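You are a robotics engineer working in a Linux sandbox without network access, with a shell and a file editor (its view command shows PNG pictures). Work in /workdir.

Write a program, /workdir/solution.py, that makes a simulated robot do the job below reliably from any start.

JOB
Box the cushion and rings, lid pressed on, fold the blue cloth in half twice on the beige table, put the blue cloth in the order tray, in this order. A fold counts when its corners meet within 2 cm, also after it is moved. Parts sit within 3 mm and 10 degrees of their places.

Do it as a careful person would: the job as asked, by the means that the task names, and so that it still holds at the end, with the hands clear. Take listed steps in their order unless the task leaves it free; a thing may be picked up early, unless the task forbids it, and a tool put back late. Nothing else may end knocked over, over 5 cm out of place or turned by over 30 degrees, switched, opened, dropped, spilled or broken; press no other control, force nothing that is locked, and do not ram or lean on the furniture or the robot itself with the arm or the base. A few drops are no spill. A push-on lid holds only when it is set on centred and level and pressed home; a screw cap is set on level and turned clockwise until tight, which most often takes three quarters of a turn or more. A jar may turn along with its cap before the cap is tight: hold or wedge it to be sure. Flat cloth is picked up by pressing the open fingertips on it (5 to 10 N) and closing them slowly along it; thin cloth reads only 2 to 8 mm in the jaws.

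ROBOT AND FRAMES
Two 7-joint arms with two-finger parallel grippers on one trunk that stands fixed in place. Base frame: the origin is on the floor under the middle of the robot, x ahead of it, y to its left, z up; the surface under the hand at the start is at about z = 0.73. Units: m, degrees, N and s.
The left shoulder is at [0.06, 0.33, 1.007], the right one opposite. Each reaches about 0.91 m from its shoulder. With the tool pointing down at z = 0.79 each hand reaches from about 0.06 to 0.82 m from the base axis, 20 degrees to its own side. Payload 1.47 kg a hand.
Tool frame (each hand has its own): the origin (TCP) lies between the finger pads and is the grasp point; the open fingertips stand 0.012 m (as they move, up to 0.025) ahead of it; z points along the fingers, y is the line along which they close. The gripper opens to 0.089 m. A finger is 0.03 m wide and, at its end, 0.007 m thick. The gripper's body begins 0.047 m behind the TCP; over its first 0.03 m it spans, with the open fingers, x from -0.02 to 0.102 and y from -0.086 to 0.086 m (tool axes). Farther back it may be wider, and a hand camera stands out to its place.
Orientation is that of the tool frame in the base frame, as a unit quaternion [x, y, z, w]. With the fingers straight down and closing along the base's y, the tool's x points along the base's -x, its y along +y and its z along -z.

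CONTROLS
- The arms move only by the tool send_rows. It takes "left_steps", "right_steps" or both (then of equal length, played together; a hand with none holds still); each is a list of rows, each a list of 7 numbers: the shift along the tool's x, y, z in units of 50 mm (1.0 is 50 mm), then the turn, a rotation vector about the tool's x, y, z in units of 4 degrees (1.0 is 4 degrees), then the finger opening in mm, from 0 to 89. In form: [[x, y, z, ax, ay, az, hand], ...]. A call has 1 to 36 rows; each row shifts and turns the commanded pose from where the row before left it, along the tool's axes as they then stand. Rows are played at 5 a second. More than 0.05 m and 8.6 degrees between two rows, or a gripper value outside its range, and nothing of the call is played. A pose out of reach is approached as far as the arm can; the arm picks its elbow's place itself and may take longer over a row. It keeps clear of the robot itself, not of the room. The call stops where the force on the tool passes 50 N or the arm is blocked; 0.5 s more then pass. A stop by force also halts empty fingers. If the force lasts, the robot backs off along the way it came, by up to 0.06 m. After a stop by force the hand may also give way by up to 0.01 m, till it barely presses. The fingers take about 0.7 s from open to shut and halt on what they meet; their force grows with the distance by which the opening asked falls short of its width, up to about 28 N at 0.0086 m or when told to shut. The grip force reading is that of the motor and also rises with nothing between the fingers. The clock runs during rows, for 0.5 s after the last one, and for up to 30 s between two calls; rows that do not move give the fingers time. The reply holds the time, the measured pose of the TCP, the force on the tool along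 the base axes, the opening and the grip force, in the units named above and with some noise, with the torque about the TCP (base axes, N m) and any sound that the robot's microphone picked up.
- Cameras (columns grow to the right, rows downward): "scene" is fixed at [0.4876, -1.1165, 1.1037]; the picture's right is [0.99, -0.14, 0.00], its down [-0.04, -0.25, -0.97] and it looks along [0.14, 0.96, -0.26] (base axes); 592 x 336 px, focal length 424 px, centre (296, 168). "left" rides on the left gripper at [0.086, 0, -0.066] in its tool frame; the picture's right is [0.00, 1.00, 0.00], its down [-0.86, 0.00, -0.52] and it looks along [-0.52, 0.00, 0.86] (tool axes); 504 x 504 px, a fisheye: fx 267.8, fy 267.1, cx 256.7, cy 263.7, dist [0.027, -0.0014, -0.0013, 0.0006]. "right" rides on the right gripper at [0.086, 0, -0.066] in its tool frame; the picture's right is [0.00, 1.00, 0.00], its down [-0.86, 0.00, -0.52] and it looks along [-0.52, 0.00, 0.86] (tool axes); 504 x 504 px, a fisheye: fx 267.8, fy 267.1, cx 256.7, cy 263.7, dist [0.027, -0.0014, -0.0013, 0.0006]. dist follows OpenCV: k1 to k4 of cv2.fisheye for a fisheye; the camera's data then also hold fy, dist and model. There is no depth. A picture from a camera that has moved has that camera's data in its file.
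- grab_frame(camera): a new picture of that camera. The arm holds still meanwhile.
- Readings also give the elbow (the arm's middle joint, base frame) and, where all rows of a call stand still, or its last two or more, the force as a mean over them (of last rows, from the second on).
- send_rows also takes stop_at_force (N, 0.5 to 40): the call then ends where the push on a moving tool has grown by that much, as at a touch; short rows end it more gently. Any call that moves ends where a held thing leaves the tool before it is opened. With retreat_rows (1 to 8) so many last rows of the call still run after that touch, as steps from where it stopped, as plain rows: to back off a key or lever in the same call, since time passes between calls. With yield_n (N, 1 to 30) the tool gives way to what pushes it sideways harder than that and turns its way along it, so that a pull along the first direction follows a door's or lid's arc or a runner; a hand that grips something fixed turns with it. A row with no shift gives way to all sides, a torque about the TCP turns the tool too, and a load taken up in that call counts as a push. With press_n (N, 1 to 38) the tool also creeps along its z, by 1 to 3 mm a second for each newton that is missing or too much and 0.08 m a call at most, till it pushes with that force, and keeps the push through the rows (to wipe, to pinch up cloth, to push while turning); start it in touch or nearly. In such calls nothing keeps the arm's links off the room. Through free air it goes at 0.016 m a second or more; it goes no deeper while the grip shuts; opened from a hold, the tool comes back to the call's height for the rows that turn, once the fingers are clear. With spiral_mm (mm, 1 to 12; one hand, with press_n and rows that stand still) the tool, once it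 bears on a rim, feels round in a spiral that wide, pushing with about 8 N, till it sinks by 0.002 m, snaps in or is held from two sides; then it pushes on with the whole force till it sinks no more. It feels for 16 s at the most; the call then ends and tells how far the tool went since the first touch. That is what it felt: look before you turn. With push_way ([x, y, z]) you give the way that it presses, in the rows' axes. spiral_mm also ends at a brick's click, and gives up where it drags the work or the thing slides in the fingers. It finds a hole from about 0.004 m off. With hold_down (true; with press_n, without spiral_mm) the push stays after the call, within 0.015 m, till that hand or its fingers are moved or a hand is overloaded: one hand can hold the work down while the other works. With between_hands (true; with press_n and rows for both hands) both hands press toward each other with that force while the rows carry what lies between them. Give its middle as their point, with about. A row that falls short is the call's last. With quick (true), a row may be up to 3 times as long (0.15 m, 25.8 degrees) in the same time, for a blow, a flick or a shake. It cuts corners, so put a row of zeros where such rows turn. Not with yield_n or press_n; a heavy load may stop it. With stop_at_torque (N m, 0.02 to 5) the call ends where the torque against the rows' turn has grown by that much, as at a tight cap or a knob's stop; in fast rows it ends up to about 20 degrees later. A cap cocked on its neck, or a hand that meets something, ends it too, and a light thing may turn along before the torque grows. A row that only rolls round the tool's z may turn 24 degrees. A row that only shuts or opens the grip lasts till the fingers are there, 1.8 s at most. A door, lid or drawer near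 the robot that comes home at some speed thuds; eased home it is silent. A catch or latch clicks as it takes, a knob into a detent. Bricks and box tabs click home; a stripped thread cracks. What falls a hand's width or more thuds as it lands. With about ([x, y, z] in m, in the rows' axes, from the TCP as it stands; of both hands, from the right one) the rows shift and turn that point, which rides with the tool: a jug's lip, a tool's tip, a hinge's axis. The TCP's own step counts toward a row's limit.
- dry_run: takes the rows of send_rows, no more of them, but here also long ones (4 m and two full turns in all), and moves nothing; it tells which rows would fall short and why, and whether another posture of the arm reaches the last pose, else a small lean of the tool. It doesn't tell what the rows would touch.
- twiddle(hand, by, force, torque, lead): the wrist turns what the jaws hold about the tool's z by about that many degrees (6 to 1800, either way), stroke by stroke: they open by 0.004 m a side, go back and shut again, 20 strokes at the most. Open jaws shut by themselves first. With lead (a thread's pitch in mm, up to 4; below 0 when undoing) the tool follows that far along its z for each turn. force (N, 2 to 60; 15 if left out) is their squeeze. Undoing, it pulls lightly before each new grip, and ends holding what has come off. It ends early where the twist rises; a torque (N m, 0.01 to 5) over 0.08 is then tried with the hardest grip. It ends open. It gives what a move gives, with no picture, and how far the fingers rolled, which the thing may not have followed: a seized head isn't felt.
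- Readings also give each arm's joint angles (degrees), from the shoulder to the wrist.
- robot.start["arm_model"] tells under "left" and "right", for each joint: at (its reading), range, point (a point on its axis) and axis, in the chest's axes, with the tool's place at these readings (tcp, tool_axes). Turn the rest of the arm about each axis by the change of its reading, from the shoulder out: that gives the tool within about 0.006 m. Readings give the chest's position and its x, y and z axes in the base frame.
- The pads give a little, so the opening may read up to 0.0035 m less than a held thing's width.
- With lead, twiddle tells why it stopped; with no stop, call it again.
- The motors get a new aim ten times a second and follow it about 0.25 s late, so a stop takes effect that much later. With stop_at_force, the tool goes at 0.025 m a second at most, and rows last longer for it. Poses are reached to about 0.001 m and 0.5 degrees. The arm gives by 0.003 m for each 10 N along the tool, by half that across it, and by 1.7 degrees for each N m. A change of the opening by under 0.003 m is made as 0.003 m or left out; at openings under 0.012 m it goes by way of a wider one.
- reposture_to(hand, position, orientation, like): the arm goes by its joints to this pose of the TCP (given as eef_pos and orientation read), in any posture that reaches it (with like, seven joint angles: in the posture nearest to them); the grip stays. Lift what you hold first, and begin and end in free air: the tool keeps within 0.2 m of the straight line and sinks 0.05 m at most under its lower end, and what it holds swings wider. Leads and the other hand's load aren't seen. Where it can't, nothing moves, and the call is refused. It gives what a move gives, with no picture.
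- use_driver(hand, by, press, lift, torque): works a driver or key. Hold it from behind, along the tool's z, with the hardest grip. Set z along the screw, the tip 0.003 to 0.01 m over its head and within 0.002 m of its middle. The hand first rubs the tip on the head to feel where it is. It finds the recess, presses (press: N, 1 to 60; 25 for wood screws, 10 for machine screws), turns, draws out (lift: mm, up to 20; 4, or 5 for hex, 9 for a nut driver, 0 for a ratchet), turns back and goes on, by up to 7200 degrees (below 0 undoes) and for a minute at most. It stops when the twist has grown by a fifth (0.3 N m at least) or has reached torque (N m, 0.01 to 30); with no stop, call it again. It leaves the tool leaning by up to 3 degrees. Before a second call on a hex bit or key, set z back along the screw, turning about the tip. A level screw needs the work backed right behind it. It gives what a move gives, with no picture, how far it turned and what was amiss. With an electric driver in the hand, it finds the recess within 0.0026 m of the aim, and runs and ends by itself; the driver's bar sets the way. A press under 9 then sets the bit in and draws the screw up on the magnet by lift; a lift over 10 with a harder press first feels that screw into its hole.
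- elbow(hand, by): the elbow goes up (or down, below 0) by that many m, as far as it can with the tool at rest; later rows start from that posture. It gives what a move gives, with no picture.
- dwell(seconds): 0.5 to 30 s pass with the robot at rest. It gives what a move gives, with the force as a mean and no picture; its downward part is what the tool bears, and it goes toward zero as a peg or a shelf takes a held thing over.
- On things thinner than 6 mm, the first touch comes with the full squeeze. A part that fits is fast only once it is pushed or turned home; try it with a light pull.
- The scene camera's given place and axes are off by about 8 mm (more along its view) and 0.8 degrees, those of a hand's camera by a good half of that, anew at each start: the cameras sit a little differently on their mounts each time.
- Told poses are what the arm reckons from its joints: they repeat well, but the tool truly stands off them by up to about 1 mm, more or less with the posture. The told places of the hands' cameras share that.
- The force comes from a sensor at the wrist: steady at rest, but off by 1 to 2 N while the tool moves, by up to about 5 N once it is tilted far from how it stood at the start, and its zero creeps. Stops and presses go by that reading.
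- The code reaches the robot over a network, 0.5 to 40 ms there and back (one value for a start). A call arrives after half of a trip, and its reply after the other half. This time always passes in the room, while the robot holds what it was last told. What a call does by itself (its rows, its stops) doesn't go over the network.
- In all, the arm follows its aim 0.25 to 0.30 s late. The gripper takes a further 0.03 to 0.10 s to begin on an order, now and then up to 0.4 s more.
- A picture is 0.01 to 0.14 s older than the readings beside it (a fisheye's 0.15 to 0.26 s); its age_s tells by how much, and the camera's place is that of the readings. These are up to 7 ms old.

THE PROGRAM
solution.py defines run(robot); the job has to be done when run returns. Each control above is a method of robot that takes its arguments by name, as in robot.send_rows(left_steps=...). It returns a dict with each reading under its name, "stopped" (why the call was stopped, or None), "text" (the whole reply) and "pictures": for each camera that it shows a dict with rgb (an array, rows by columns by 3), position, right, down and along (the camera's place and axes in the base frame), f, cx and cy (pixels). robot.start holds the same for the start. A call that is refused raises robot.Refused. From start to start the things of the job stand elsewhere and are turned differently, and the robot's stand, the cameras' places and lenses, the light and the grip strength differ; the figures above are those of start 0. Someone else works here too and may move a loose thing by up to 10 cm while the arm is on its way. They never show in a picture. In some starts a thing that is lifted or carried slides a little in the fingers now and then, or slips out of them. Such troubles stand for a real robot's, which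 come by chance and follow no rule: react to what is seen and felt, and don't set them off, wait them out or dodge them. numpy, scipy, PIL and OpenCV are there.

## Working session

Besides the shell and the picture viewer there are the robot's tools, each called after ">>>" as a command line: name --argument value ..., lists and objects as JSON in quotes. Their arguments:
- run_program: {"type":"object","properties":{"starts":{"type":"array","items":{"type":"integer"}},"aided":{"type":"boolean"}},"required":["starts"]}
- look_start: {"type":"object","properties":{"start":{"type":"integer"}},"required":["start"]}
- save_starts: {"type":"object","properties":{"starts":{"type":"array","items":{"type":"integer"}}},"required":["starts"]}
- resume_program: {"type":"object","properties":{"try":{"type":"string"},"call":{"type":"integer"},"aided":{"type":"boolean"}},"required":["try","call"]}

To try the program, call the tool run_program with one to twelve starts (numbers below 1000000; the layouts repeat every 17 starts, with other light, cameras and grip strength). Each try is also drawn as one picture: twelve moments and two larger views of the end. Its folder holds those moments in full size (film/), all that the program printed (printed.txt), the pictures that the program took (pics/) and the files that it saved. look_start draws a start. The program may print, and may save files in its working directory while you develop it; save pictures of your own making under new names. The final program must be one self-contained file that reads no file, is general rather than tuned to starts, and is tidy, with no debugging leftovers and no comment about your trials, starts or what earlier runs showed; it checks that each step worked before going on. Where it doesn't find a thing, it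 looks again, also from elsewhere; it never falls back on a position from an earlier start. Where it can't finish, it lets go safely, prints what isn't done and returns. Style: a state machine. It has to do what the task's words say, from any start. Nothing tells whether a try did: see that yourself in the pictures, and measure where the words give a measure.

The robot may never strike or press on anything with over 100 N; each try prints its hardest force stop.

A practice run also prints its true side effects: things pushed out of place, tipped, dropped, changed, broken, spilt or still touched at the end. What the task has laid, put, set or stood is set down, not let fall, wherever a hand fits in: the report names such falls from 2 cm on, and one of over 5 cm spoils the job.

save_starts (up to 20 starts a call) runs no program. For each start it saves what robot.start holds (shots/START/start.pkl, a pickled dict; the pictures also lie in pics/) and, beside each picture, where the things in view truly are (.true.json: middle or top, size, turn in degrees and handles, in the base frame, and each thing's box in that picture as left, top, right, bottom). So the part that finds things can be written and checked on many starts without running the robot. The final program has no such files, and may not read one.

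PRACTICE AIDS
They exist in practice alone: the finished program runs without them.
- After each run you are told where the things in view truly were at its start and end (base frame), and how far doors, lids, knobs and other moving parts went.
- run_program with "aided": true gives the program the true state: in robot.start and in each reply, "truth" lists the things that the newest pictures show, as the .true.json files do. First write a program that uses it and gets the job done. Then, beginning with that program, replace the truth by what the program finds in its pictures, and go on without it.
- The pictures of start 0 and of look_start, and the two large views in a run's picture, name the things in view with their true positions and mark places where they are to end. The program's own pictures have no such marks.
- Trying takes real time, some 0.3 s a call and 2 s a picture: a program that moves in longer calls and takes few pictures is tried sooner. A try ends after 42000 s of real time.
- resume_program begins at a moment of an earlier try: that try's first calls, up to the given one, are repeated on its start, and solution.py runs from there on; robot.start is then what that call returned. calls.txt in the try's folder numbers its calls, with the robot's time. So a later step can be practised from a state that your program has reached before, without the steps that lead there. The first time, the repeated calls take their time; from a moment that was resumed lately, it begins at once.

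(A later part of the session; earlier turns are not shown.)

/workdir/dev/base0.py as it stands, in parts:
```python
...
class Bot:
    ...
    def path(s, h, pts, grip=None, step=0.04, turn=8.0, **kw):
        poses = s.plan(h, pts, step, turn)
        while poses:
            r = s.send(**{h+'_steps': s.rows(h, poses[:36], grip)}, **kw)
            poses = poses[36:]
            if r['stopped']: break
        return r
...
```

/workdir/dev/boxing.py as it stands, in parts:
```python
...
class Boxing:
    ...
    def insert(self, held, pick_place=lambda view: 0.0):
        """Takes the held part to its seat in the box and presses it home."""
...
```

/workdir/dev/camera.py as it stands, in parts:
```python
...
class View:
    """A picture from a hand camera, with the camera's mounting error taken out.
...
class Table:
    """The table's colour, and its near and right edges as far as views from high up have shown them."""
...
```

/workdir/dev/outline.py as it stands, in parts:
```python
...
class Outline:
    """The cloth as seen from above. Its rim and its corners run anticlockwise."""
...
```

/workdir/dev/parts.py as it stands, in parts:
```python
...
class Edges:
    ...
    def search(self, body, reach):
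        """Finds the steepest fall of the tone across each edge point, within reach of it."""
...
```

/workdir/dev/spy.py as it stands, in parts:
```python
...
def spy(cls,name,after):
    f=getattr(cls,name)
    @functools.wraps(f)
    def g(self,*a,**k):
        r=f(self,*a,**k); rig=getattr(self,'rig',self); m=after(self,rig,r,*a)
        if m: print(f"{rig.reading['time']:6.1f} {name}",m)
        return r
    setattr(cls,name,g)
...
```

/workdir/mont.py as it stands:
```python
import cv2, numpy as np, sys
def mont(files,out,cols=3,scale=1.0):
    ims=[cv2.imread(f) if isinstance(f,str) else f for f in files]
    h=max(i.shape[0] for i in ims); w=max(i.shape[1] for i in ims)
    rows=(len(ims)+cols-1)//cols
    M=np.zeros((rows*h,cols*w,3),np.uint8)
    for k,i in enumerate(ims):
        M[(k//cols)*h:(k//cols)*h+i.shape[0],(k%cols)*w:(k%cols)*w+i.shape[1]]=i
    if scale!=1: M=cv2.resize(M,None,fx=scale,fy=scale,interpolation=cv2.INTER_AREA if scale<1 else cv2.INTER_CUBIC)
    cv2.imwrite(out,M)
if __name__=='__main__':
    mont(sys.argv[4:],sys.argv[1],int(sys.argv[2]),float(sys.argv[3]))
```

>>> run_program --starts '[0,1,2,4,6,7]' --aided true

```text
start 0: the program ran to its end; ended at 301 s after 191 calls; force stops 0; side effects: none; picture: runs/023_start0/film.png
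truly, at the start (base frame, m): ring box middle [0.346, -0.172, 0.746], turned 132.0 degrees; ring cushion middle [0.556, -0.238, 0.742], turned -166.0 degrees; copper ring middle [0.394, -0.297, 0.75], turned -97.0 degrees; copper ring middle [0.593, -0.387, 0.741], turned 5.0 degrees; copper ring middle [0.251, -0.288, 0.741], turned -143.0 degrees; ring box lid middle [0.422, -0.386, 0.754], turned 14.0 degrees; blue cloth middle [0.414, 0.066, 0.751], its own corners [[0.482, 0.007, 0.731], [0.414, 0.086, 0.731], [0.319, 0.152, 0.731], [0.475, 0.034, 0.736]], 18% lying open; beige table top [0.596, 0.052, 0.73], turned 90.0 degrees; order tray top [0.431, 0.35, 0.734], turned -103.0 degrees; grey work board middle [0.366, -0.298, 0.737], turned -90.0 degrees; order tray middle [0.431, 0.35, 0.744], turned -103.0 degrees
truly, at the end (base frame, m): ring box middle [0.646, -0.297, 0.738], turned -180.0 degrees; ring cushion middle [0.646, -0.297, 0.746], turned -180.0 degrees; copper ring middle [0.619, -0.297, 0.758], turned -180.0 degrees; copper ring middle [0.673, -0.297, 0.758], turned 1.0 degrees; copper ring middle [0.646, -0.297, 0.758], turned 0.0 degrees; ring box lid middle [0.646, -0.297, 0.762], turned 0.0 degrees; blue cloth middle [0.434, 0.008, 0.734], its own corners [[0.272, -0.137, 0.731], [0.579, -0.148, 0.733], [0.587, 0.152, 0.739], [0.32, 0.036, 0.738]], 81% lying open; beige table top [0.596, 0.052, 0.73], turned 90.0 degrees; order tray top [0.431, 0.35, 0.734], turned -103.0 degrees; order tray middle [0.431, 0.35, 0.744], turned -103.0 degrees; grey work board middle [0.366, -0.298, 0.737], turned -90.0 degrees

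start 1: the program ran to its end; ended at 382 s after 225 calls; force stops 0; side effects: none; picture: runs/023_start1/film.png
truly, at the start (base frame, m): ring box middle [0.389, -0.129, 0.746], turned -106.0 degrees; ring cushion middle [0.358, -0.028, 0.742], turned -17.0 degrees; copper ring middle [0.392, -0.258, 0.75], turned -29.0 degrees; copper ring middle [0.292, -0.219, 0.75], turned -93.0 degrees; copper ring middle [0.496, -0.242, 0.741], turned 1.0 degrees; ring box lid middle [0.288, -0.15, 0.754], turned -17.0 degrees; blue cloth middle [0.454, 0.051, 0.746], its own corners [[0.51, -0.028, 0.731], [0.457, 0.06, 0.731], [0.365, 0.16, 0.731], [0.518, 0.037, 0.731]], 28% lying open; beige table top [0.596, 0.102, 0.73], turned 90.0 degrees; order tray top [0.419, 0.434, 0.734], turned -73.0 degrees; grey work board middle [0.361, -0.256, 0.737], turned -87.0 degrees; order tray middle [0.419, 0.434, 0.744], turned -73.0 degrees
truly, at the end (base frame, m): ring box middle [0.573, -0.302, 0.738], turned -179.0 degrees; ring cushion middle [0.573, -0.302, 0.746], turned 1.0 degrees; copper ring middle [0.545, -0.302, 0.758], turned 1.0 degrees; copper ring middle [0.572, -0.302, 0.758], turned -179.0 degrees; copper ring middle [0.6, -0.301, 0.758], turned 1.0 degrees; ring box lid middle [0.573, -0.302, 0.762], turned 1.0 degrees; blue cloth middle [0.394, 0.083, 0.733], its own corners [[0.245, -0.075, 0.744], [0.552, -0.068, 0.733], [0.537, 0.24, 0.744], [0.239, 0.226, 0.737]], 91% lying open; beige table top [0.596, 0.102, 0.73], turned 90.0 degrees; order tray top [0.419, 0.434, 0.734], turned -73.0 degrees; order tray middle [0.419, 0.434, 0.744], turned -73.0 degrees; grey work board middle [0.361, -0.256, 0.737], turned -87.0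 degrees

start 2: the program ran to its end; ended at 371 s after 185 calls; force stops 0; side effects: care cloth is still touched; picture: runs/023_start2/film.png
truly, at the start (base frame, m): ring box middle [0.422, -0.08, 0.747], turned 107.0 degrees; ring cushion middle [0.402, -0.2, 0.751], turned -42.0 degrees; copper ring middle [0.492, -0.164, 0.75], turned -36.0 degrees; copper ring middle [0.514, -0.086, 0.75], turned -63.0 degrees; copper ring middle [0.607, 0.03, 0.741], turned 71.0 degrees; ring box lid middle [0.624, -0.122, 0.751], turned 79.0 degrees; blue cloth middle [0.522, 0.2, 0.747], its own corners [[0.576, 0.117, 0.733], [0.513, 0.198, 0.731], [0.444, 0.309, 0.731], [0.566, 0.224, 0.731]], 24% lying open; beige table top [0.696, 0.202, 0.73], turned 90.0 degrees; order tray top [0.48, 0.528, 0.734], turned -116.0 degrees; grey work board middle [0.498, -0.155, 0.737], turned -86.0 degrees
truly, at the end (base frame, m): ring box middle [0.478, -0.097, 0.747], turned 107.0 degrees; ring cushion middle [0.402, -0.2, 0.751], turned -42.0 degrees; copper ring middle [0.492, -0.164, 0.75], turned -36.0 degrees; copper ring middle [0.514, -0.086, 0.75], turned -62.0 degrees; copper ring middle [0.605, 0.025, 0.741], turned 71.0 degrees; ring box lid middle [0.624, -0.122, 0.751], turned 79.0 degrees; blue cloth middle [0.419, 0.154, 0.735], its own corners [[0.452, 0.021, 0.754], [0.501, 0.19, 0.736], [0.411, 0.285, 0.742], [0.533, 0.123, 0.736]], 47% lying open; beige table top [0.696, 0.202, 0.73], turned 90.0 degrees; order tray top [0.48, 0.528, 0.734], turned -116.0 degrees; grey work board middle [0.498, -0.155, 0.737], turned -86.0 degrees; order tray middle [0.48, 0.528, 0.744], turned -116.0 degrees

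start 4: the program ran to its end; ended at 434 s after 250 calls; force stops 0; side effects: none; picture: runs/023_start4/film.png
truly, at the start (base frame, m): ring box middle [0.303, -0.178, 0.744], turned -107.0 degrees; ring cushion middle [0.372, -0.375, 0.742], turned -14.0 degrees; copper ring middle [0.448, -0.226, 0.75], turned 115.0 degrees; copper ring middle [0.416, -0.264, 0.75], turned -111.0 degrees; copper ring middle [0.483, -0.142, 0.75], turned 137.0 degrees; ring box lid middle [0.623, -0.088, 0.745], turned -115.0 degrees; blue cloth middle [0.454, 0.107, 0.745], its own corners [[0.505, 0.022, 0.731], [0.441, 0.1, 0.731], [0.36, 0.228, 0.731], [0.521, 0.087, 0.731]], 26% lying open; beige table top [0.646, 0.152, 0.73], turned 90.0 degrees; order tray top [0.432, 0.491, 0.734], turned -107.0 degrees; grey work board middle [0.416, -0.198, 0.737], turned -90.0 degrees; order tray middle [0.432, 0.491, 0.744], turned -107.0 degrees
truly, at the end (base frame, m): ring box middle [0.636, -0.257, 0.738], turned 179.0 degrees; ring cushion middle [0.636, -0.257, 0.746], turned -2.0 degrees; copper ring middle [0.636, -0.257, 0.758], turned 179.0 degrees; copper ring middle [0.663, -0.257, 0.758], turned 178.0 degrees; copper ring middle [0.609, -0.256, 0.758], turned 179.0 degrees; ring box lid middle [0.636, -0.257, 0.762], turned 179.0 degrees; blue cloth middle [0.335, 0.077, 0.739], its own corners [[0.317, 0.291, 0.757], [0.451, 0.073, 0.741], [0.367, -0.055, 0.761], [0.362, -0.005, 0.75]], 35% lying open; beige table top [0.646, 0.152, 0.73], turned 90.0 degrees; order tray top [0.432, 0.491, 0.734], turned -107.0 degrees; order tray middle [0.432, 0.491, 0.744], turned -107.0 degrees; grey work board middle [0.414, -0.196, 0.737],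 turned -89.0 degrees

start 6: the program ran to its end; ended at 205 s after 146 calls; force stops 0; side effects: none; picture: runs/023_start6/film.png
truly, at the start (base frame, m): ring box middle [0.279, -0.35, 0.746], turned -136.0 degrees; ring cushion middle [0.51, -0.155, 0.747], turned 5.0 degrees; copper ring middle [0.422, -0.285, 0.75], turned 96.0 degrees; copper ring middle [0.625, -0.27, 0.741], turned 15.0 degrees; copper ring middle [0.642, -0.191, 0.741], turned 125.0 degrees; ring box lid middle [0.486, -0.357, 0.752], turned 169.0 degrees; blue cloth middle [0.421, 0.054, 0.745], its own corners [[0.494, -0.011, 0.731], [0.436, 0.083, 0.731], [0.286, 0.116, 0.739], [0.498, 0.039, 0.731]], 27% lying open; beige table top [0.646, 0.102, 0.73], turned 90.0 degrees; order tray top [0.442, 0.418, 0.734], turned -122.0 degrees; grey work board middle [0.379, -0.242, 0.737], turned -85.0 degrees
truly, at the end (base frame, m): ring box middle [0.644, -0.329, 0.738], turned -180.0 degrees; ring cushion middle [0.644, -0.329, 0.746], turned 0.0 degrees; copper ring middle [0.617, -0.329, 0.758], turned 1.0 degrees; copper ring middle [0.644, -0.329, 0.758], turned -1.0 degrees; copper ring middle [0.67, -0.329, 0.758], turned 179.0 degrees; ring box lid middle [0.644, -0.329, 0.762], turned -180.0 degrees; blue cloth middle [0.421, 0.054, 0.745], its own corners [[0.494, -0.011, 0.731], [0.436, 0.083, 0.731], [0.286, 0.116, 0.739], [0.498, 0.039, 0.731]], 27% lying open; beige table top [0.646, 0.102, 0.73], turned 90.0 degrees; order tray top [0.442, 0.418, 0.734], turned -122.0 degrees; order tray middle [0.442, 0.418, 0.744], turned -122.0 degrees

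start 7: the program ran to its end; ended at 382 s after 218 calls; force stops 0; side effects: none; picture: runs/023_start7/film.png
truly, at the start (base frame, m): ring box middle [0.479, -0.032, 0.738], turned 5.0 degrees; ring cushion middle [0.529, -0.284, 0.747], turned -161.0 degrees; copper ring middle [0.385, -0.2, 0.75], turned -110.0 degrees; copper ring middle [0.526, -0.119, 0.741], turned -130.0 degrees; copper ring middle [0.311, -0.214, 0.75], turned 80.0 degrees; ring box lid middle [0.51, -0.215, 0.751], turned 177.0 degrees; blue cloth middle [0.482, 0.215, 0.746], its own corners [[0.531, 0.117, 0.731], [0.491, 0.215, 0.731], [0.406, 0.355, 0.731], [0.553, 0.213, 0.731]], 26% lying open; beige table top [0.646, 0.152, 0.73], turned 90.0 degrees; order tray top [0.44, 0.492, 0.734], turned -105.0 degrees; grey work board middle [0.38, -0.213, 0.737], turned -84.0 degrees; order tray middle [0.44, 0.492, 0.744], turned -105.0 degrees
truly, at the end (base frame, m): ring box middle [0.697, -0.249, 0.738], turned 1.0 degrees; ring cushion middle [0.696, -0.249, 0.746], turned -179.0 degrees; copper ring middle [0.67, -0.249, 0.758], turned -179.0 degrees; copper ring middle [0.723, -0.248, 0.758], turned -179.0 degrees; copper ring middle [0.696, -0.248, 0.758], turned 1.0 degrees; ring box lid middle [0.697, -0.249, 0.762], turned -179.0 degrees; blue cloth middle [0.482, 0.132, 0.732], its own corners [[0.621, -0.016, 0.731], [0.638, 0.276, 0.735], [0.334, 0.3, 0.732], [0.331, -0.016, 0.732]], 93% lying open; beige table top [0.646, 0.152, 0.73], turned 90.0 degrees; order tray top [0.44, 0.492, 0.734], turned -105.0 degrees; order tray middle [0.44, 0.492, 0.744], turned -105.0 degrees; grey work board middle [0.379, -0.217, 0.737], turned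 -85.0 degrees
```

```bash
cd /workdir && for s in 0 1 2 4 6 7; do echo "== $s"; grep -v -E "measure|see_held|find_box|sink|enter_by|empty_pockets|shut w|free_place" runs/023_start$s/log.txt | cut -c1-170 | sed -n '/ENDA/,$p'; done; echo; grep -E "STATE|TROUBLE|free_place" runs/023_start2/log.txt | head -20 | cut -c1-150
```

```text
== 0
ENDA lane 259
CTX ([0.00270161669815917, -0.004691014188579713, 0.0015692595736939484, 0.004748411175302664, 0.006245256800014563, -0.002726061026181028], [168.0, 152.0, 131.0], [0.190
STATE lane
 196.1 find_lane lane [0.19  0.018] tray [0.429 0.35 ] [0.12  0.118] 77.1 true [0.431, 0.35, 0.734] 77.0
STATE size up
 198.1 observe top1 cover 0.22 hems 0 open 0.18 top 0.815 sides [ 28 104 116 196]
STATE draw out
 214.9 pinch [('left', 0.0016, 28.0, 158)]
STATE open
 228.3 observe top2 cover 0.36 hems 0 open 0.32 top 0.779 sides [153 177 245 262]
 253.0 pinch [('right', 0.0031, 23.6, 190)]
 259.0 stretch 0.333 -> 0.338 w 0.0016 0.0029
STATE open
 269.8 observe top3 cover 0.55 hems 0 open 0.46 top 0.776 sides [173 160 312 261]
 279.3 pinch [('right', 0.0021, 27.9, 166)]
 285.4 stretch 0.276 -> 0.281 w 0.0016 0.0021
STATE size up
 301.0 observe top4 cover 0.91 hems 1 open 0.81 top 0.763 sides [180 307 300 291]
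END first fold 951
== 1
ENDA lane 303
CTX ([-0.003771868711031235, 0.0009407470426671678, 0.0004572048606778917, 0.009329376364421318, 0.005285674354330359, 0.0016265292620406848], [171.0, 157.0, 133.0], [0.1
STATE lane
 218.6 find_lane lane [0.192 0.074] tray [0.418 0.432] [0.124 0.119] 16.8 true [0.419, 0.434, 0.734] 17.0
STATE size up
 220.4 observe top1 cover 0.31 hems 0 open 0.28 top 0.781 sides [ 65 103 136 196]
STATE draw out
 235.4 pinch [('left', 0.0024, 28.0, 154)]
STATE open
 249.9 observe top2 cover 0.38 hems 0 open 0.36 top 0.754 sides [244 207 217 180]
 281.0 pinch [('right', 0.0024, 22.0, 192)]
 288.5 stretch 0.321 -> 0.336 w 0.0024 0.0024
STATE open
 300.9 observe top3 cover 0.62 hems 0 open 0.55 top 0.778 sides [175 251 290 275]
 310.6 pinch [('right', 0.0024, 27.6, 184)]
 316.7 stretch 0.258 -> 0.263 w 0.0024 0.0024
STATE size up
 333.0 observe top4 cover 0.91 hems 2 open 0.82 top 0.751 sides [308 308 285 264]
STATE turn out
 362.1 pinch [('right', 0.0024, 28.0, 225), ('left', 0.0024, 22.1, 116)]
 368.3 stretch 0.263 -> 0.268 w 0.0024 0.0024
STATE size up
 382.2 observe top5 cover 1.01 hems 2 open 0.91 top 0.747 sides [301 307 309 298]
END first fold 1283
== 2
ENDA set box 84
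CTX ([0.0, 0.0, 0.0, 0.0, 0.0, 0.0], [220.0, 192.0, 158.0], [0.2963, -0.3541999999999999], ([0.5043401718139648, -0.14770974218845367], 0.2417096346616745, 0.208095237612
STATE lane
  93.1 find_lane lane [0.296 0.175] tray [0.48  0.533] [0.122 0.12 ] 64.4 true [0.48, 0.528, 0.734] 64.0
STATE size up
  94.9 observe top1 cover 0.28 hems 0 open 0.24 top 0.786 sides [107 103 131 149]
STATE draw out
 114.4 pinch [('left', 0.0024, 28.0, 161)]
STATE open
 128.3 observe top2 cover 0.44 hems 0 open 0.41 top 0.761 sides [160  83 284 229]
 155.0 pinch [('right', 0.0, 22.4, 182)]
TROUBLE the cloth is not between the fingers
STATE size up
 164.6 observe top3 cover 0.47 hems 0 open 0.43 top 0.758 sides [160  79 285 234]
STATE draw out
 177.4 pinch [('left', 0.0024, 28.3, 169)]
STATE open
 192.2 observe top4 cover 0.48 hems 0 open 0.44 top 0.769 sides [191 153 279 230]
 227.8 pinch [('right', 0.0032, 27.8, 180)]
 234.0 stretch 0.288 -> 0.293 w 0.0024 0.0032
STATE open
 245.1 observe top5 cover 0.38 hems 0 open 0.33 top 0.768 sides [ 82 101 293 294]
 255.9 pinch [('right', 0.0012, 27.4, 168)]
TROUBLE the cloth is not between the fingers
STATE size up
 265.7 observe top6 cover 0.38 hems 0 open 0.34 top 0.761 sides [ 79 101 285 279]
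STATE draw out
 287.2 pinch [('left', 0.002, 14.8, 168)]
STATE open
 301.5 observe top7 cover 0.39 hems 0 open 0.37 top 0.756 sides [123 175 138 198]
 313.8 pinch [('right', 0.002, 27.1, 271)]
 320.1 stretch 0.263 -> 0.268 w 0.002 0.002
STATE open
 332.3 observe top8 cover 0.56 hems 0 open 0.51 top 0.753 sides [300 183 151 182]
 356.1 pinch [('right', 0.0024, 20.6, 149)]
 362.2 stretch 0.247 -> 0.252 w 0.002 0.0024
END open 1834
== 4
ENDA lane 301
CTX ([0.0003359699442402197, -0.002411531572932615, -0.0002466407454145702, 0.0019968861956099746, 0.0010451280084438634, -0.0017926638118931212], [195.0, 172.0, 141.0], 
STATE lane
 217.6 find_lane lane [0.242 0.127] tray [0.432 0.489] [0.127 0.121] 73.5 true [0.432, 0.491, 0.734] 73.0
STATE size up
 219.1 observe top1 cover 0.29 hems 0 open 0.26 top 0.775 sides [ 67 101 151 214]
STATE draw out
 237.5 pinch [('left', 0.0023, 27.6, 156)]
STATE open
 252.0 observe top2 cover 0.56 hems 0 open 0.52 top 0.76 sides [255 166 267 217]
 271.4 pinch [('right', 0.0023, 27.8, 184)]
 277.4 stretch 0.317 -> 0.322 w 0.0023 0.0023
STATE open
 288.3 observe top3 cover 0.60 hems 0 open 0.53 top 0.762 sides [ 65 181 278 303]
 306.5 pinch [('right', 0.0027, 16.7, 257)]
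 313.9 stretch 0.320 -> 0.335 w 0.0023 0.0027
STATE open
 325.2 observe top4 cover 0.64 hems 0 open 0.56 top 0.771 sides [127 257 272 301]
STATE size up
 333.1 observe top5 cover 0.66 hems 0 open 0.58 top 0.771 sides [129 259 262 298]
STATE draw out
 347.5 pinch [('left', 0.003, 27.7, 279)]
STATE open
 362.8 observe top6 cover 0.39 hems 0 open 0.37 top 0.776 sides [287 181 222 149]
 384.1 pinch [('right', 0.0027, 27.7, 276)]
 391.5 stretch 0.307 -> 0.322 w 0.003 0.0027
STATE open
 402.0 observe top7 cover 0.63 hems 0 open 0.55 top 0.776 sides [286 247 255 109]
 411.6 pinch [('right', 0.0023, 27.5, 140)]
 419.0 stretch 0.311 -> 0.326 w 0.003 0.0023
STATE open
 429.5 observe top8 cover 0.39 hems 0 open 0.33 top 0.775 sides [280 245 153  51]
END size up 1732
== 6
ENDA lane 258
CTX ([0.0017639770143571864, -0.002100987309742546, -0.0014969716152052343, -0.0026481200326352117, -0.007126642504533572, 0.00440955703251378], [163.0, 154.0, 134.0], [0
STATE lane
 195.1 send {'right hand out of reach, approached as far as the arm can': 'row 12 (row 12: joint 1 at its end (1 is at the shoulder); short by 0.015 m and 1.0 degrees)'} 
TROUBLE a hand cannot reach its place
STATE lane
 195.8 send {'right hand out of reach, approached as far as the arm can': 'row 1 (row 1: joint 1 at its end (1 is at the shoulder); short by 0.028 m and 1.0 degrees)'} 
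TROUBLE a hand cannot reach its place
STATE lane
 196.6 send {'right hand out of reach, approached as far as the arm can': 'row 1 (row 1: joint 1 at its end (1 is at the shoulder); short by 0.028 m and 1.0 degrees)'} 
TROUBLE a hand cannot reach its place
STATE lane
 197.4 send {'right hand out of reach, approached as far as the arm can': 'row 1 (row 1: joint 1 at its end (1 is at the shoulder); short by 0.028 m and 1.0 degrees)'} 
TROUBLE a hand cannot reach its place
STATE lane
 198.1 send {'right hand out of reach, approached as far as the arm can': 'row 1 (row 1: joint 1 at its end (1 is at the shoulder); short by 0.027 m and 1.0 degrees)'} 
TROUBLE a hand cannot reach its place
STATE lane
 198.9 send {'right hand out of reach, approached as far as the arm can': 'row 1 (row 1: joint 1 at its end (1 is at the shoulder); short by 0.027 m and 1.0 degrees)'} 
TROUBLE a hand cannot reach its place
STATE lane
 199.7 send {'right hand out of reach, approached as far as the arm can': 'row 1 (row 1: joint 1 at its end (1 is at the shoulder); short by 0.027 m and 1.0 degrees)'} 
TROUBLE a hand cannot reach its place
STATE lane
 200.4 send {'right hand out of reach, approached as far as the arm can': 'row 1 (row 1: joint 1 at its end (1 is at the shoulder); short by 0.027 m and 1.0 degrees)'} 
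TROUBLE a hand cannot reach its place
STATE lane
 201.2 send {'right hand out of reach, approached as far as the arm can': 'row 1 (row 1: joint 1 at its end (1 is at the shoulder); short by 0.026 m and 1.0 degrees)'} 
TROUBLE a hand cannot reach its place
STATE lane
 202.0 send {'right hand out of reach, approached as far as the arm can': 'row 1 (row 1: joint 1 at its end (1 is at the shoulder); short by 0.026 m and 2.0 degrees)'} 
TROUBLE a hand cannot reach its place
STATE lane
 202.8 send {'right hand out of reach, approached as far as the arm can': 'row 1 (row 1: joint 1 at its end (1 is at the shoulder); short by 0.026 m and 2.0 degrees)'} 
TROUBLE a hand cannot reach its place
STATE lane
 203.7 send {'right hand out of reach, approached as far as the arm can': 'row 1 (row 1: joint 1 at its end (1 is at the shoulder); short by 0.026 m and 2.0 degrees)'} 
TROUBLE a hand cannot reach its place
STATE lane
 204.5 send {'right hand out of reach, approached as far as the arm can': 'row 1 (row 1: joint 1 at its end (1 is at the shoulder); short by 0.025 m and 2.0 degrees)'} 
TROUBLE a hand cannot reach its place
STATE lane
 205.2 send {'right hand out of reach, approached as far as the arm can': 'row 1 (row 1: joint 1 at its end (1 is at the shoulder); short by 0.025 m and 2.0 degrees)'} 
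TROUBLE a hand cannot reach its place
END lane 271
== 7
ENDA lane 272
CTX ([0.0031761485152867574, 0.0015230810747517427, 0.004309878353963091, -0.0027851853592417717, -0.0026665524964980467, -0.00583350365928834], [213.0, 191.0, 161.0], [0
STATE lane
 196.2 find_lane lane [0.248 0.127] tray [0.44  0.486] [0.122 0.12 ] 75.3 true [0.44, 0.492, 0.734] 75.0
STATE size up
 197.8 observe top1 cover 0.28 hems 1 open 0.26 top 0.779 sides [ 98 106 164 204]
STATE turn out
 215.9 pinch [('right', 0.0035, 28.6, 236), ('left', 0.0026, 28.0, 147)]
 227.5 stretch 0.229 -> 0.274 w 0.0026 0.0035
STATE size up
 241.7 observe top2 cover 0.39 hems 0 open 0.36 top 0.779 sides [151 134 303 289]
STATE draw out
 260.4 pinch [('left', 0.0026, 27.4, 137)]
STATE open
 275.9 observe top3 cover 0.26 hems 0 open 0.25 top 0.777 sides [ 69  40 304 301]
 296.1 pinch [('right', 0.0029, 27.8, 281)]
 303.6 stretch 0.274 -> 0.289 w 0.0026 0.0029
STATE size up
 317.2 observe top4 cover 0.77 hems 1 open 0.68 top 0.757 sides [109 293 279 302]
STATE turn out
 335.0 pinch [('right', 0.0, 21.5, 294), ('left', 0.0026, 27.6, 203)]
TROUBLE the cloth is not between the fingers
STATE size up
 347.0 observe top5 cover 0.77 hems 1 open 0.68 top 0.757 sides [117 285 262 299]
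STATE turn out
 359.9 pinch [('right', 0.0029, 27.6, 294), ('left', 0.0083, 25.2, 201)]
 366.1 stretch 0.252 -> 0.257 w 0.0083 0.0029
STATE size up
 382.1 observe top6 cover 1.02 hems 6 open 0.93 top 0.745 sides [290 293 305 316]
END first fold 1439

STATE survey
   9.1 free_place (np.float64(-0.008033776921469234), array([0.4878, 0.0268]))
   9.1 free_place (np.float64(0.0246018949937069), array([ 0.6887, -0.2215]))
STATE set box
TROUBLE the box is no longer in its place
STATE set box
TROUBLE the box is not square between the fingers
STATE set box
TROUBLE the box is not square between the fingers
STATE set box
TROUBLE the box is not square between the fingers
STATE set box
TROUBLE the box is not square between the fingers
STATE set box
TROUBLE the box is not square between the fingers
STATE lane
STATE size up
STATE draw out
STATE open
TROUBLE the cloth is not between the fingers
```

```bash
cd /workdir && cat tops.py; rm -f v/a.png; python3 tops.py 023 0.45; ls runs/023_start0
```

```text
import sys,glob,cv2,numpy as np
from mont import mont
runs=sorted(glob.glob(f'runs/{sys.argv[1]}*')); sc=float(sys.argv[2]) if len(sys.argv)>2 else 0.65
L=[sorted(glob.glob(r+'/top*.png')) for r in runs]; n=max(map(len,L)); F=[]
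for r,l in zip(runs,L):
    l=[cv2.imread(f) for f in l]
    if l: cv2.putText(l[0],r.split('_')[-1],(5,45),0,0.8,(0,255,0),2)
    F+=l+[np.zeros((10,10,3),np.uint8)]*(n-len(l))
mont(F,'v/a.png',n,sc)
calls.txt
film
film.png
log.txt
pics
printed.txt
solution.py
spy.pkl
top01.png
top02.png
top03.png
top04.png
```

View /workdir/v/a.png

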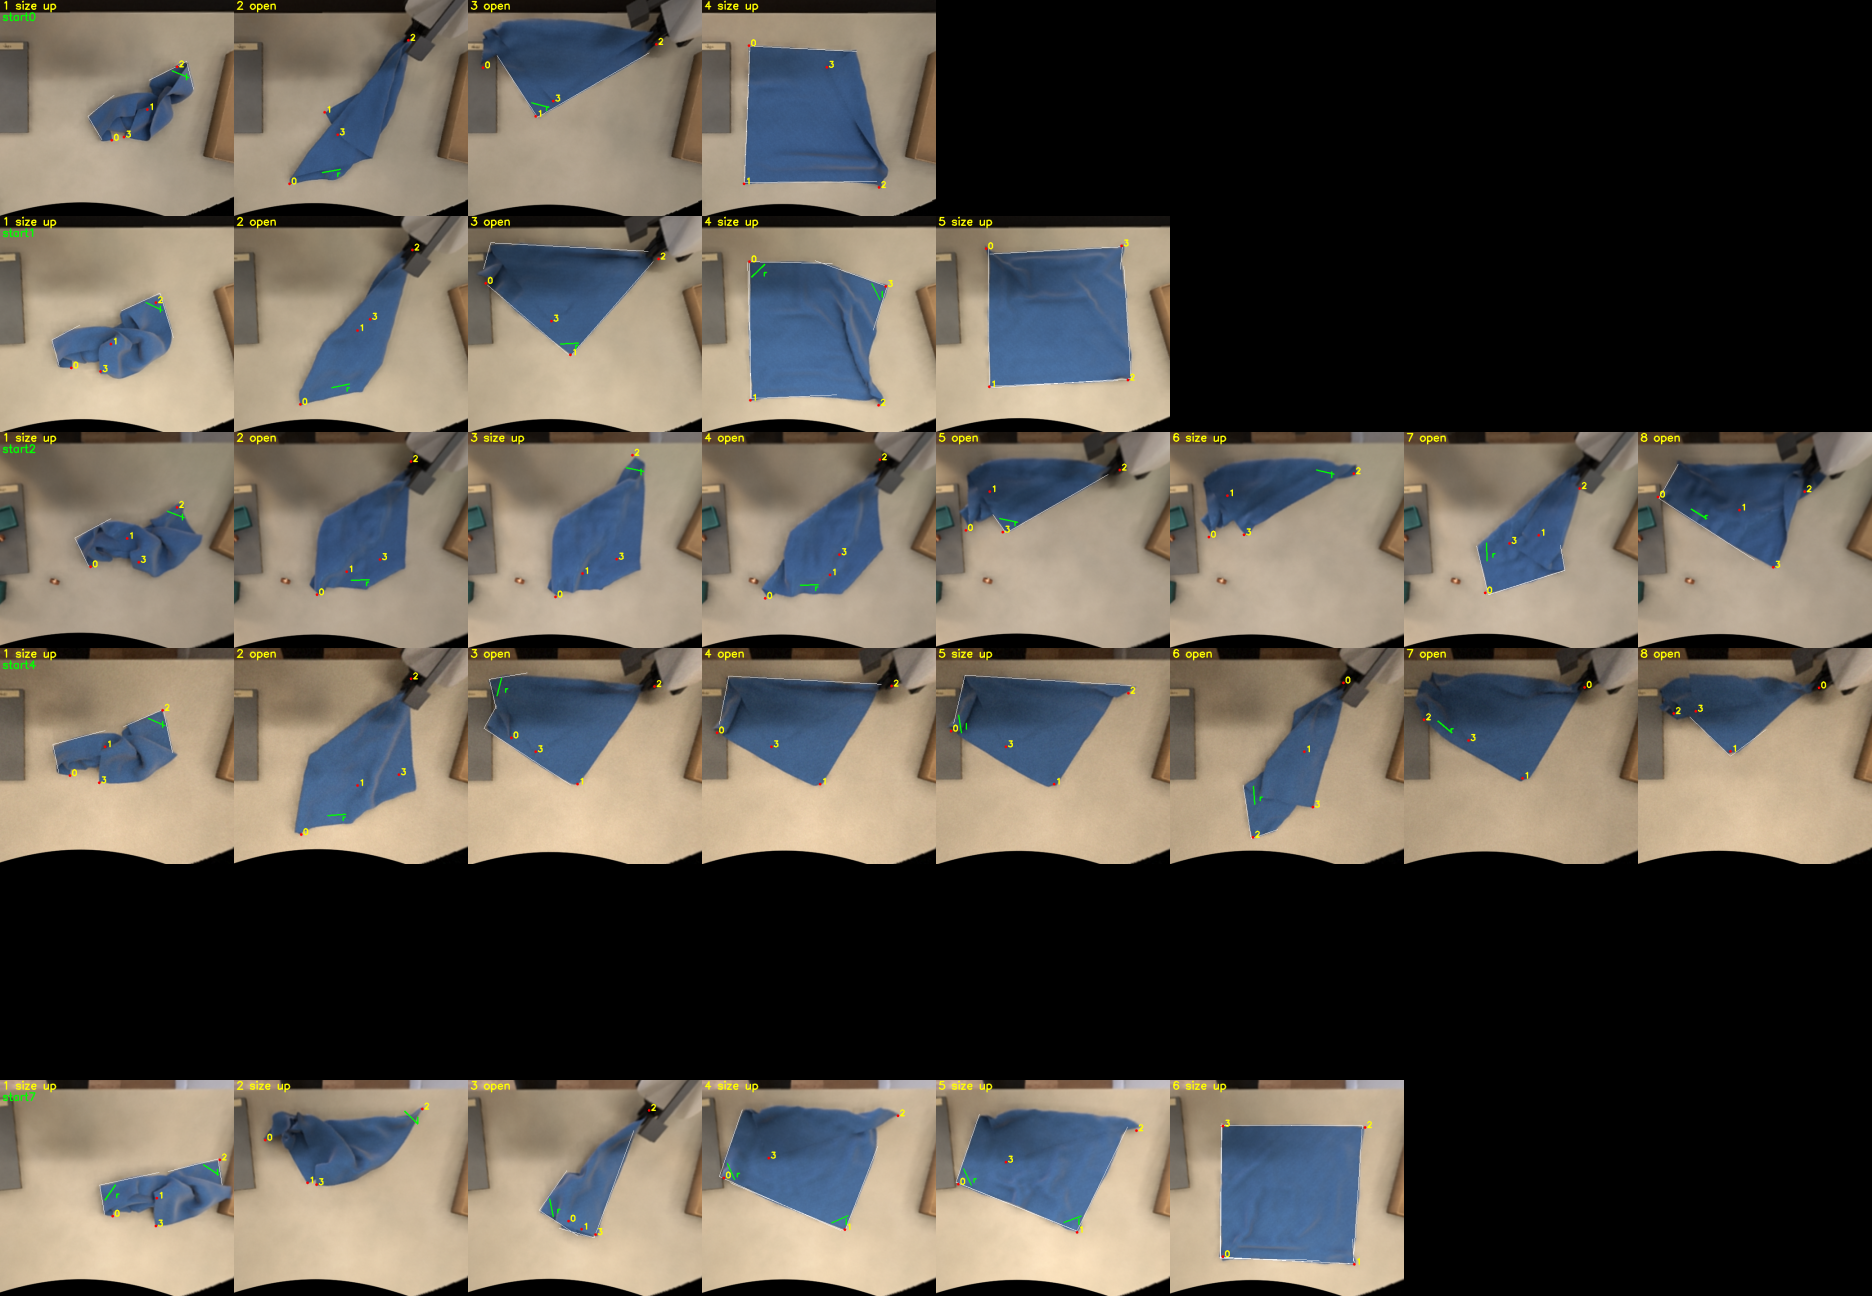

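```bash
cd /workdir && sed -n '1,/ENDA/p' runs/023_start2/log.txt | cut -c1-190 | head -40; tail -22 runs/023_start6/calls.txt | head -12 | cut -c1-250
```

```text
STATE survey
   9.1 free_place (np.float64(-0.008033776921469234), array([0.4878, 0.0268]))
   9.1 free_place (np.float64(0.0246018949937069), array([ 0.6887, -0.2215]))
STATE set box
  13.1 measure box [ 0.4191 -0.0811  0.7435] yaw -73.2 tilt 1.0 sup 1.00 err [-2.9 -1.1 -3.5] -0.2 truetilt 0
TROUBLE the box is no longer in its place
STATE set box
  22.2 measure box [ 0.4746 -0.0979  0.7439] yaw -73.2 tilt 0.5 sup 1.00 err [-3.4 -0.9 -3.1] -0.2 truetilt 0
  28.9 shut w 0.0348 F 0.0
TROUBLE the box is not square between the fingers
STATE set box
  36.2 measure box [ 0.4752 -0.0981  0.744 ] yaw -73.2 tilt 0.5 sup 1.00 err [-2.8 -1.1 -3. ] -0.2 truetilt 0
  42.9 shut w 0.0348 F 0.0
TROUBLE the box is not square between the fingers
STATE set box
  50.2 measure box [ 0.4746 -0.0975  0.744 ] yaw -73.3 tilt 0.5 sup 1.00 err [-3.4 -0.5 -3. ] -0.3 truetilt 0
  56.9 shut w 0.0348 F 0.1
TROUBLE the box is not square between the fingers
STATE set box
  64.2 measure box [ 0.4747 -0.0977  0.7442] yaw -73.2 tilt 0.6 sup 1.00 err [-3.3 -0.7 -2.8] -0.2 truetilt 0
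  71.0 shut w 0.0344 F 0.0
TROUBLE the box is not square between the fingers
STATE set box
  78.3 measure box [ 0.4747 -0.0976  0.744 ] yaw -73.2 tilt 0.8 sup 1.00 err [-3.3 -0.6 -3. ] -0.2 truetilt 0
  84.9 shut w 0.0348 F 0.0
TROUBLE the box is not square between the fingers
ENDA set box 84
125 176.3 s send_rows
126 178.3 s send_rows
127 184.3 s send_rows
128 186.0 s send_rows
129 188.0 s send_rows
130 189.9 s send_rows
131 191.1 s send_rows
132 191.8 s send_rows
133 195.1 s send_rows
134 195.8 s send_rows
135 196.6 s send_rows
136 197.4 s send_rows
```

```bash
cd /workdir && cat > dev/t_out.py <<'EOF'
import sys,pickle,glob,re
sys.path.insert(0,'/workdir')
import numpy as np, cv2
src=''.join(open(f'/workdir/dev/{n}.py').read() for n in 'motion camera parts outline'.split()); exec(src)
def load(run):
    log=open(run+'/log.txt').read(); ctx=eval(re.search(r'CTX (.*)',log).group(1))
    T=Table(); T.colour=np.array(ctx[1],np.float32); T.corner=np.array(ctx[2])
    lane=np.array([float(x) for x in re.search(r'lane \[(.*?)\]',log).group(1).split()])
    return np.array(ctx[0]),T,lane,pickle.load(open(run+'/spy.pkl','rb'))
if __name__=='__main__':
  for run in sys.argv[1:]:
    mount,T,lane,P=load(run)
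    for n,(t,cam,pic,truth,rd) in enumerate(P[1:]):
        v=View(pic,mount,T); o=Outline(v,lane+(0.2,0))
        C=np.array([x for x in truth if x['name']=='blue cloth'][0]['own_corners'])
        s=''
        for k in o.corners:
            d=np.linalg.norm(C[:,:2]-k.p,axis=1); i=d.argmin()
            if d[i]<0.02 or k.clean: s+=f" | {'c%d'%i if d[i]<0.02 else 'XX'} a{k.angle:.0f} {'S' if k.sharp else '-'} {k.legs[0].length*100:.0f},{k.legs[1].length*100:.0f} {'CLEAN' if k.clean else ''}"
        print(run[-7:],n+1,s)
EOF
python3 dev/t_out.py runs/023_start{0,1,2,4,7}
```

```text
_start0 1  | XX a78 S 9,6 CLEAN | c2 a80 - 8,7  | XX a96 S 6,8 CLEAN | c0 a109 S 3,6  | c0 a109 - 4,7 
_start0 2  | c2 a35 - 5,4  | c2 a22 - 7,4  | c2 a28 - 8,19  | c1 a91 S 3,11  | c0 a47 - 12,15  | c0 a47 - 12,16  | c2 a60 - 4,13 
_start0 3  | c0 a53 - 4,7  | c1 a93 S 29,16 CLEAN | c2 a147 - 3,14 
_start0 4  | c0 a89 S 31,24 CLEAN | c1 a87 S 29,30 CLEAN | c2 a121 - 5,29  | c2 a119 - 4,30 
_start1 1  | c2 a82 - 10,10  | c2 a82 - 9,10  | XX a99 S 7,7 CLEAN | c3 a117 S 5,3 
_start1 2  | c2 a39 - 11,5  | c0 a55 - 15,15 
_start1 3  | c1 a91 S 28,24 CLEAN | c2 a60 - 9,28  | c2 a54 - 30,28  | XX a101 S 6,34 CLEAN
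_start1 4  | c0 a89 S 31,18 CLEAN | c1 a89 S 18,27 CLEAN | c2 a56 - 8,26  | c2 a51 - 7,19  | c3 a91 S 17,10 CLEAN
_start1 5  | c3 a72 S 29,5  | c3 a80 - 28,5  | c0 a88 - 31,12  | c1 a87 S 29,31 CLEAN | c2 a93 S 12,31 CLEAN | c3 a92 - 30,29 
_start2 1  | c2 a83 - 11,8  | c2 a78 S 10,9 CLEAN | c0 a82 - 4,6  | c0 a114 - 5,7 
_start2 2  | XX a95 S 7,10 CLEAN | c2 a148 - 3,6  | c2 a87 - 9,7  | c2 a71 S 10,6  | c0 a106 S 9,7  | c0 a118 - 5,7  | c0 a114 - 8,6 
_start2 3  | c0 a131 - 13,4 
_start2 4  | c2 a38 - 8,25  | c2 a37 - 10,13  | c0 a132 - 12,3 
_start2 5  | c0 a131 - 7,3 
_start2 6  | c0 a106 S 6,5  | c3 a96 S 26,4  | c3 a97 S 26,5 CLEAN
_start2 7  | c2 a21 - 5,13  | c0 a103 S 6,5  | c3 a98 - 24,5  | c2 a24 - 13,6 
_start2 8  | c0 a86 S 18,11 CLEAN | XX a97 S 6,18 CLEAN
_start2 9  | c0 a93 - 25,9  | c3 a75 S 16,29 
_start4 1  | c2 a80 S 10,11 CLEAN | c2 a81 S 9,11 CLEAN | XX a93 S 6,12 CLEAN | c0 a95 - 7,7  | c3 a87 S 10,3 
_start4 2  | c0 a63 S 9,18  | c0 a70 - 13,18 
_start4 3  | XX a93 S 23,6 CLEAN | c1 a93 - 25,22  | c1 a92 - 24,24  | c2 a62 S 32,20  | XX a87 S 7,8 CLEAN
_start4 4  | c0 a121 S 5,5  | c0 a95 - 24,5  | c1 a92 - 27,24  | c1 a102 - 25,9  | XX a98 S 11,34 CLEAN
_start4 5  | c0 a100 S 6,4  | c0 a88 - 24,4  | c1 a93 - 25,24  | c1 a103 - 23,10  | c2 a27 - 38,6  | XX a100 S 11,37 CLEAN
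_start4 6  | c0 a47 - 12,17  | c2 a80 S 6,12 CLEAN | c3 a99 S 25,4  | c0 a51 - 12,13 
_start4 7  | c1 a98 S 10,22 CLEAN | c1 a92 - 23,22  | c0 a49 - 4,23  | c0 a51 - 5,23  | c0 a45 - 4,9 
_start4 8  | c2 a133 - 3,5  | c1 a104 S 8,12  | c1 a96 - 20,14  | c0 a21 - 4,18 
_start7 1  | c2 a85 - 12,5  | c2 a84 S 11,6 CLEAN | XX a95 S 7,12 CLEAN | c0 a83 S 5,7  | c0 a101 - 8,7  | c3 a82 S 11,4 
_start7 2  | c2 a51 - 8,12  | c0 a39 - 4,4  | c0 a37 - 3,4  | c3 a116 - 9,13 
_start7 3  | c2 a20 - 14,7  | XX a88 S 10,11 CLEAN | c1 a147 - 3,6  | c3 a95 S 26,8 CLEAN
_start7 4  | c0 a96 S 27,16 CLEAN | c1 a88 S 20,27 CLEAN | c2 a49 - 5,6 
_start7 5  | c0 a93 S 29,16 CLEAN | c1 a94 S 26,29 CLEAN | c2 a27 - 8,4 
_start7 6  | c3 a90 S 30,31 CLEAN | c0 a91 S 30,29 CLEAN | c0 a93 S 30,29 CLEAN | c1 a82 S 5,29 CLEAN | c2 a86 S 32,30 CLEAN | c2 a86 - 30,31 
```

```bash
cd /workdir && ls runs/023_start2/pics | head -30; sed -n 1,32p runs/023_start2/calls.txt | tr '\n' ';'; cat mont.py; grep -n "shut w" runs/02[23]_start*/log.txt | awk -F: '{k=$1; if(!(k in s)){s[k]=1; print}}'
```

```text
000_left.json
000_left.png
000_right.json
000_right.png
000_scene.json
000_scene.png
004_right.json
004_right.png
006_right.json
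006_right.png
009_right.json
009_right.png
011_right.json
011_right.png
015_right.json
015_right.png
017_right.json
017_right.png
019_right.json
019_right.png
029_right.json
029_right.png
032_right.json
032_right.png
034_right.json
034_right.png
044_right.json
044_right.png
046_right.json
046_right.png
1 5.6 s send_rows;2 6.8 s send_rows;3 6.8 s grab_frame;4 9.1 s send_rows;5 9.1 s grab_frame;6 13.1 s send_rows;7 13.1 s grab_frame;8 14.7 s send_rows;9 14.8 s grab_frame;10 16.0 s send_rows;11 18.9 s send_rows;12 18.9 s grab_frame;13 22.2 s send_rows;14 22.2 s grab_frame;15 23.8 s send_rows;16 23.8 s grab_frame;17 25.0 s send_rows;18 26.0 s send_rows;19 26.9 s send_rows;20 27.9 s send_rows;21 28.9 s send_rows;22 30.0 s send_rows;23 33.0 s send_rows;24 33.0 s grab_frame;25 36.2 s send_rows;26 36.2 s grab_frame;27 37.9 s send_rows;28 37.9 s grab_frame;29 39.1 s send_rows;30 40.2 s send_rows;31 41.0 s send_rows;32 41.9 s send_rows;import cv2, numpy as np, sys
def mont(files,out,cols=3,scale=1.0):
    ims=[cv2.imread(f) if isinstance(f,str) else f for f in files]
    h=max(i.shape[0] for i in ims); w=max(i.shape[1] for i in ims)
    rows=(len(ims)+cols-1)//cols
    M=np.zeros((rows*h,cols*w,3),np.uint8)
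    for k,i in enumerate(ims):
        M[(k//cols)*h:(k//cols)*h+i.shape[0],(k%cols)*w:(k%cols)*w+i.shape[1]]=i
    if scale!=1: M=cv2.resize(M,None,fx=scale,fy=scale,interpolation=cv2.INTER_AREA if scale<1 else cv2.INTER_CUBIC)
    cv2.imwrite(out,M)
if __name__=='__main__':
    mont(sys.argv[4:],sys.argv[1],int(sys.argv[2]),float(sys.argv[3]))
runs/022_start11/log.txt:6:  21.5 shut w 0.0433 F 23.7
runs/022_start13/log.txt:9:  27.4 shut w 0.0431 F 27.0
runs/022_start14/log.txt:6:  21.2 shut w 0.0432 F 26.8
runs/022_start15/log.txt:6:  20.9 shut w 0.0435 F 27.4
runs/022_start5/log.txt:6:  20.3 shut w 0.0432 F 21.2
runs/023_start0/log.txt:6:  20.3 shut w 0.0432 F 21.1
runs/023_start1/log.txt:6:  21.1 shut w 0.0432 F 26.9
runs/023_start2/log.txt:9:  28.9 shut w 0.0348 F 0.0
runs/023_start4/log.txt:6:  20.9 shut w 0.0433 F 27.4
runs/023_start6/log.txt:6:  21.8 shut w 0.0428 F 27.2
runs/023_start7/log.txt:6:  20.3 shut w 0.0432 F 26.8
```

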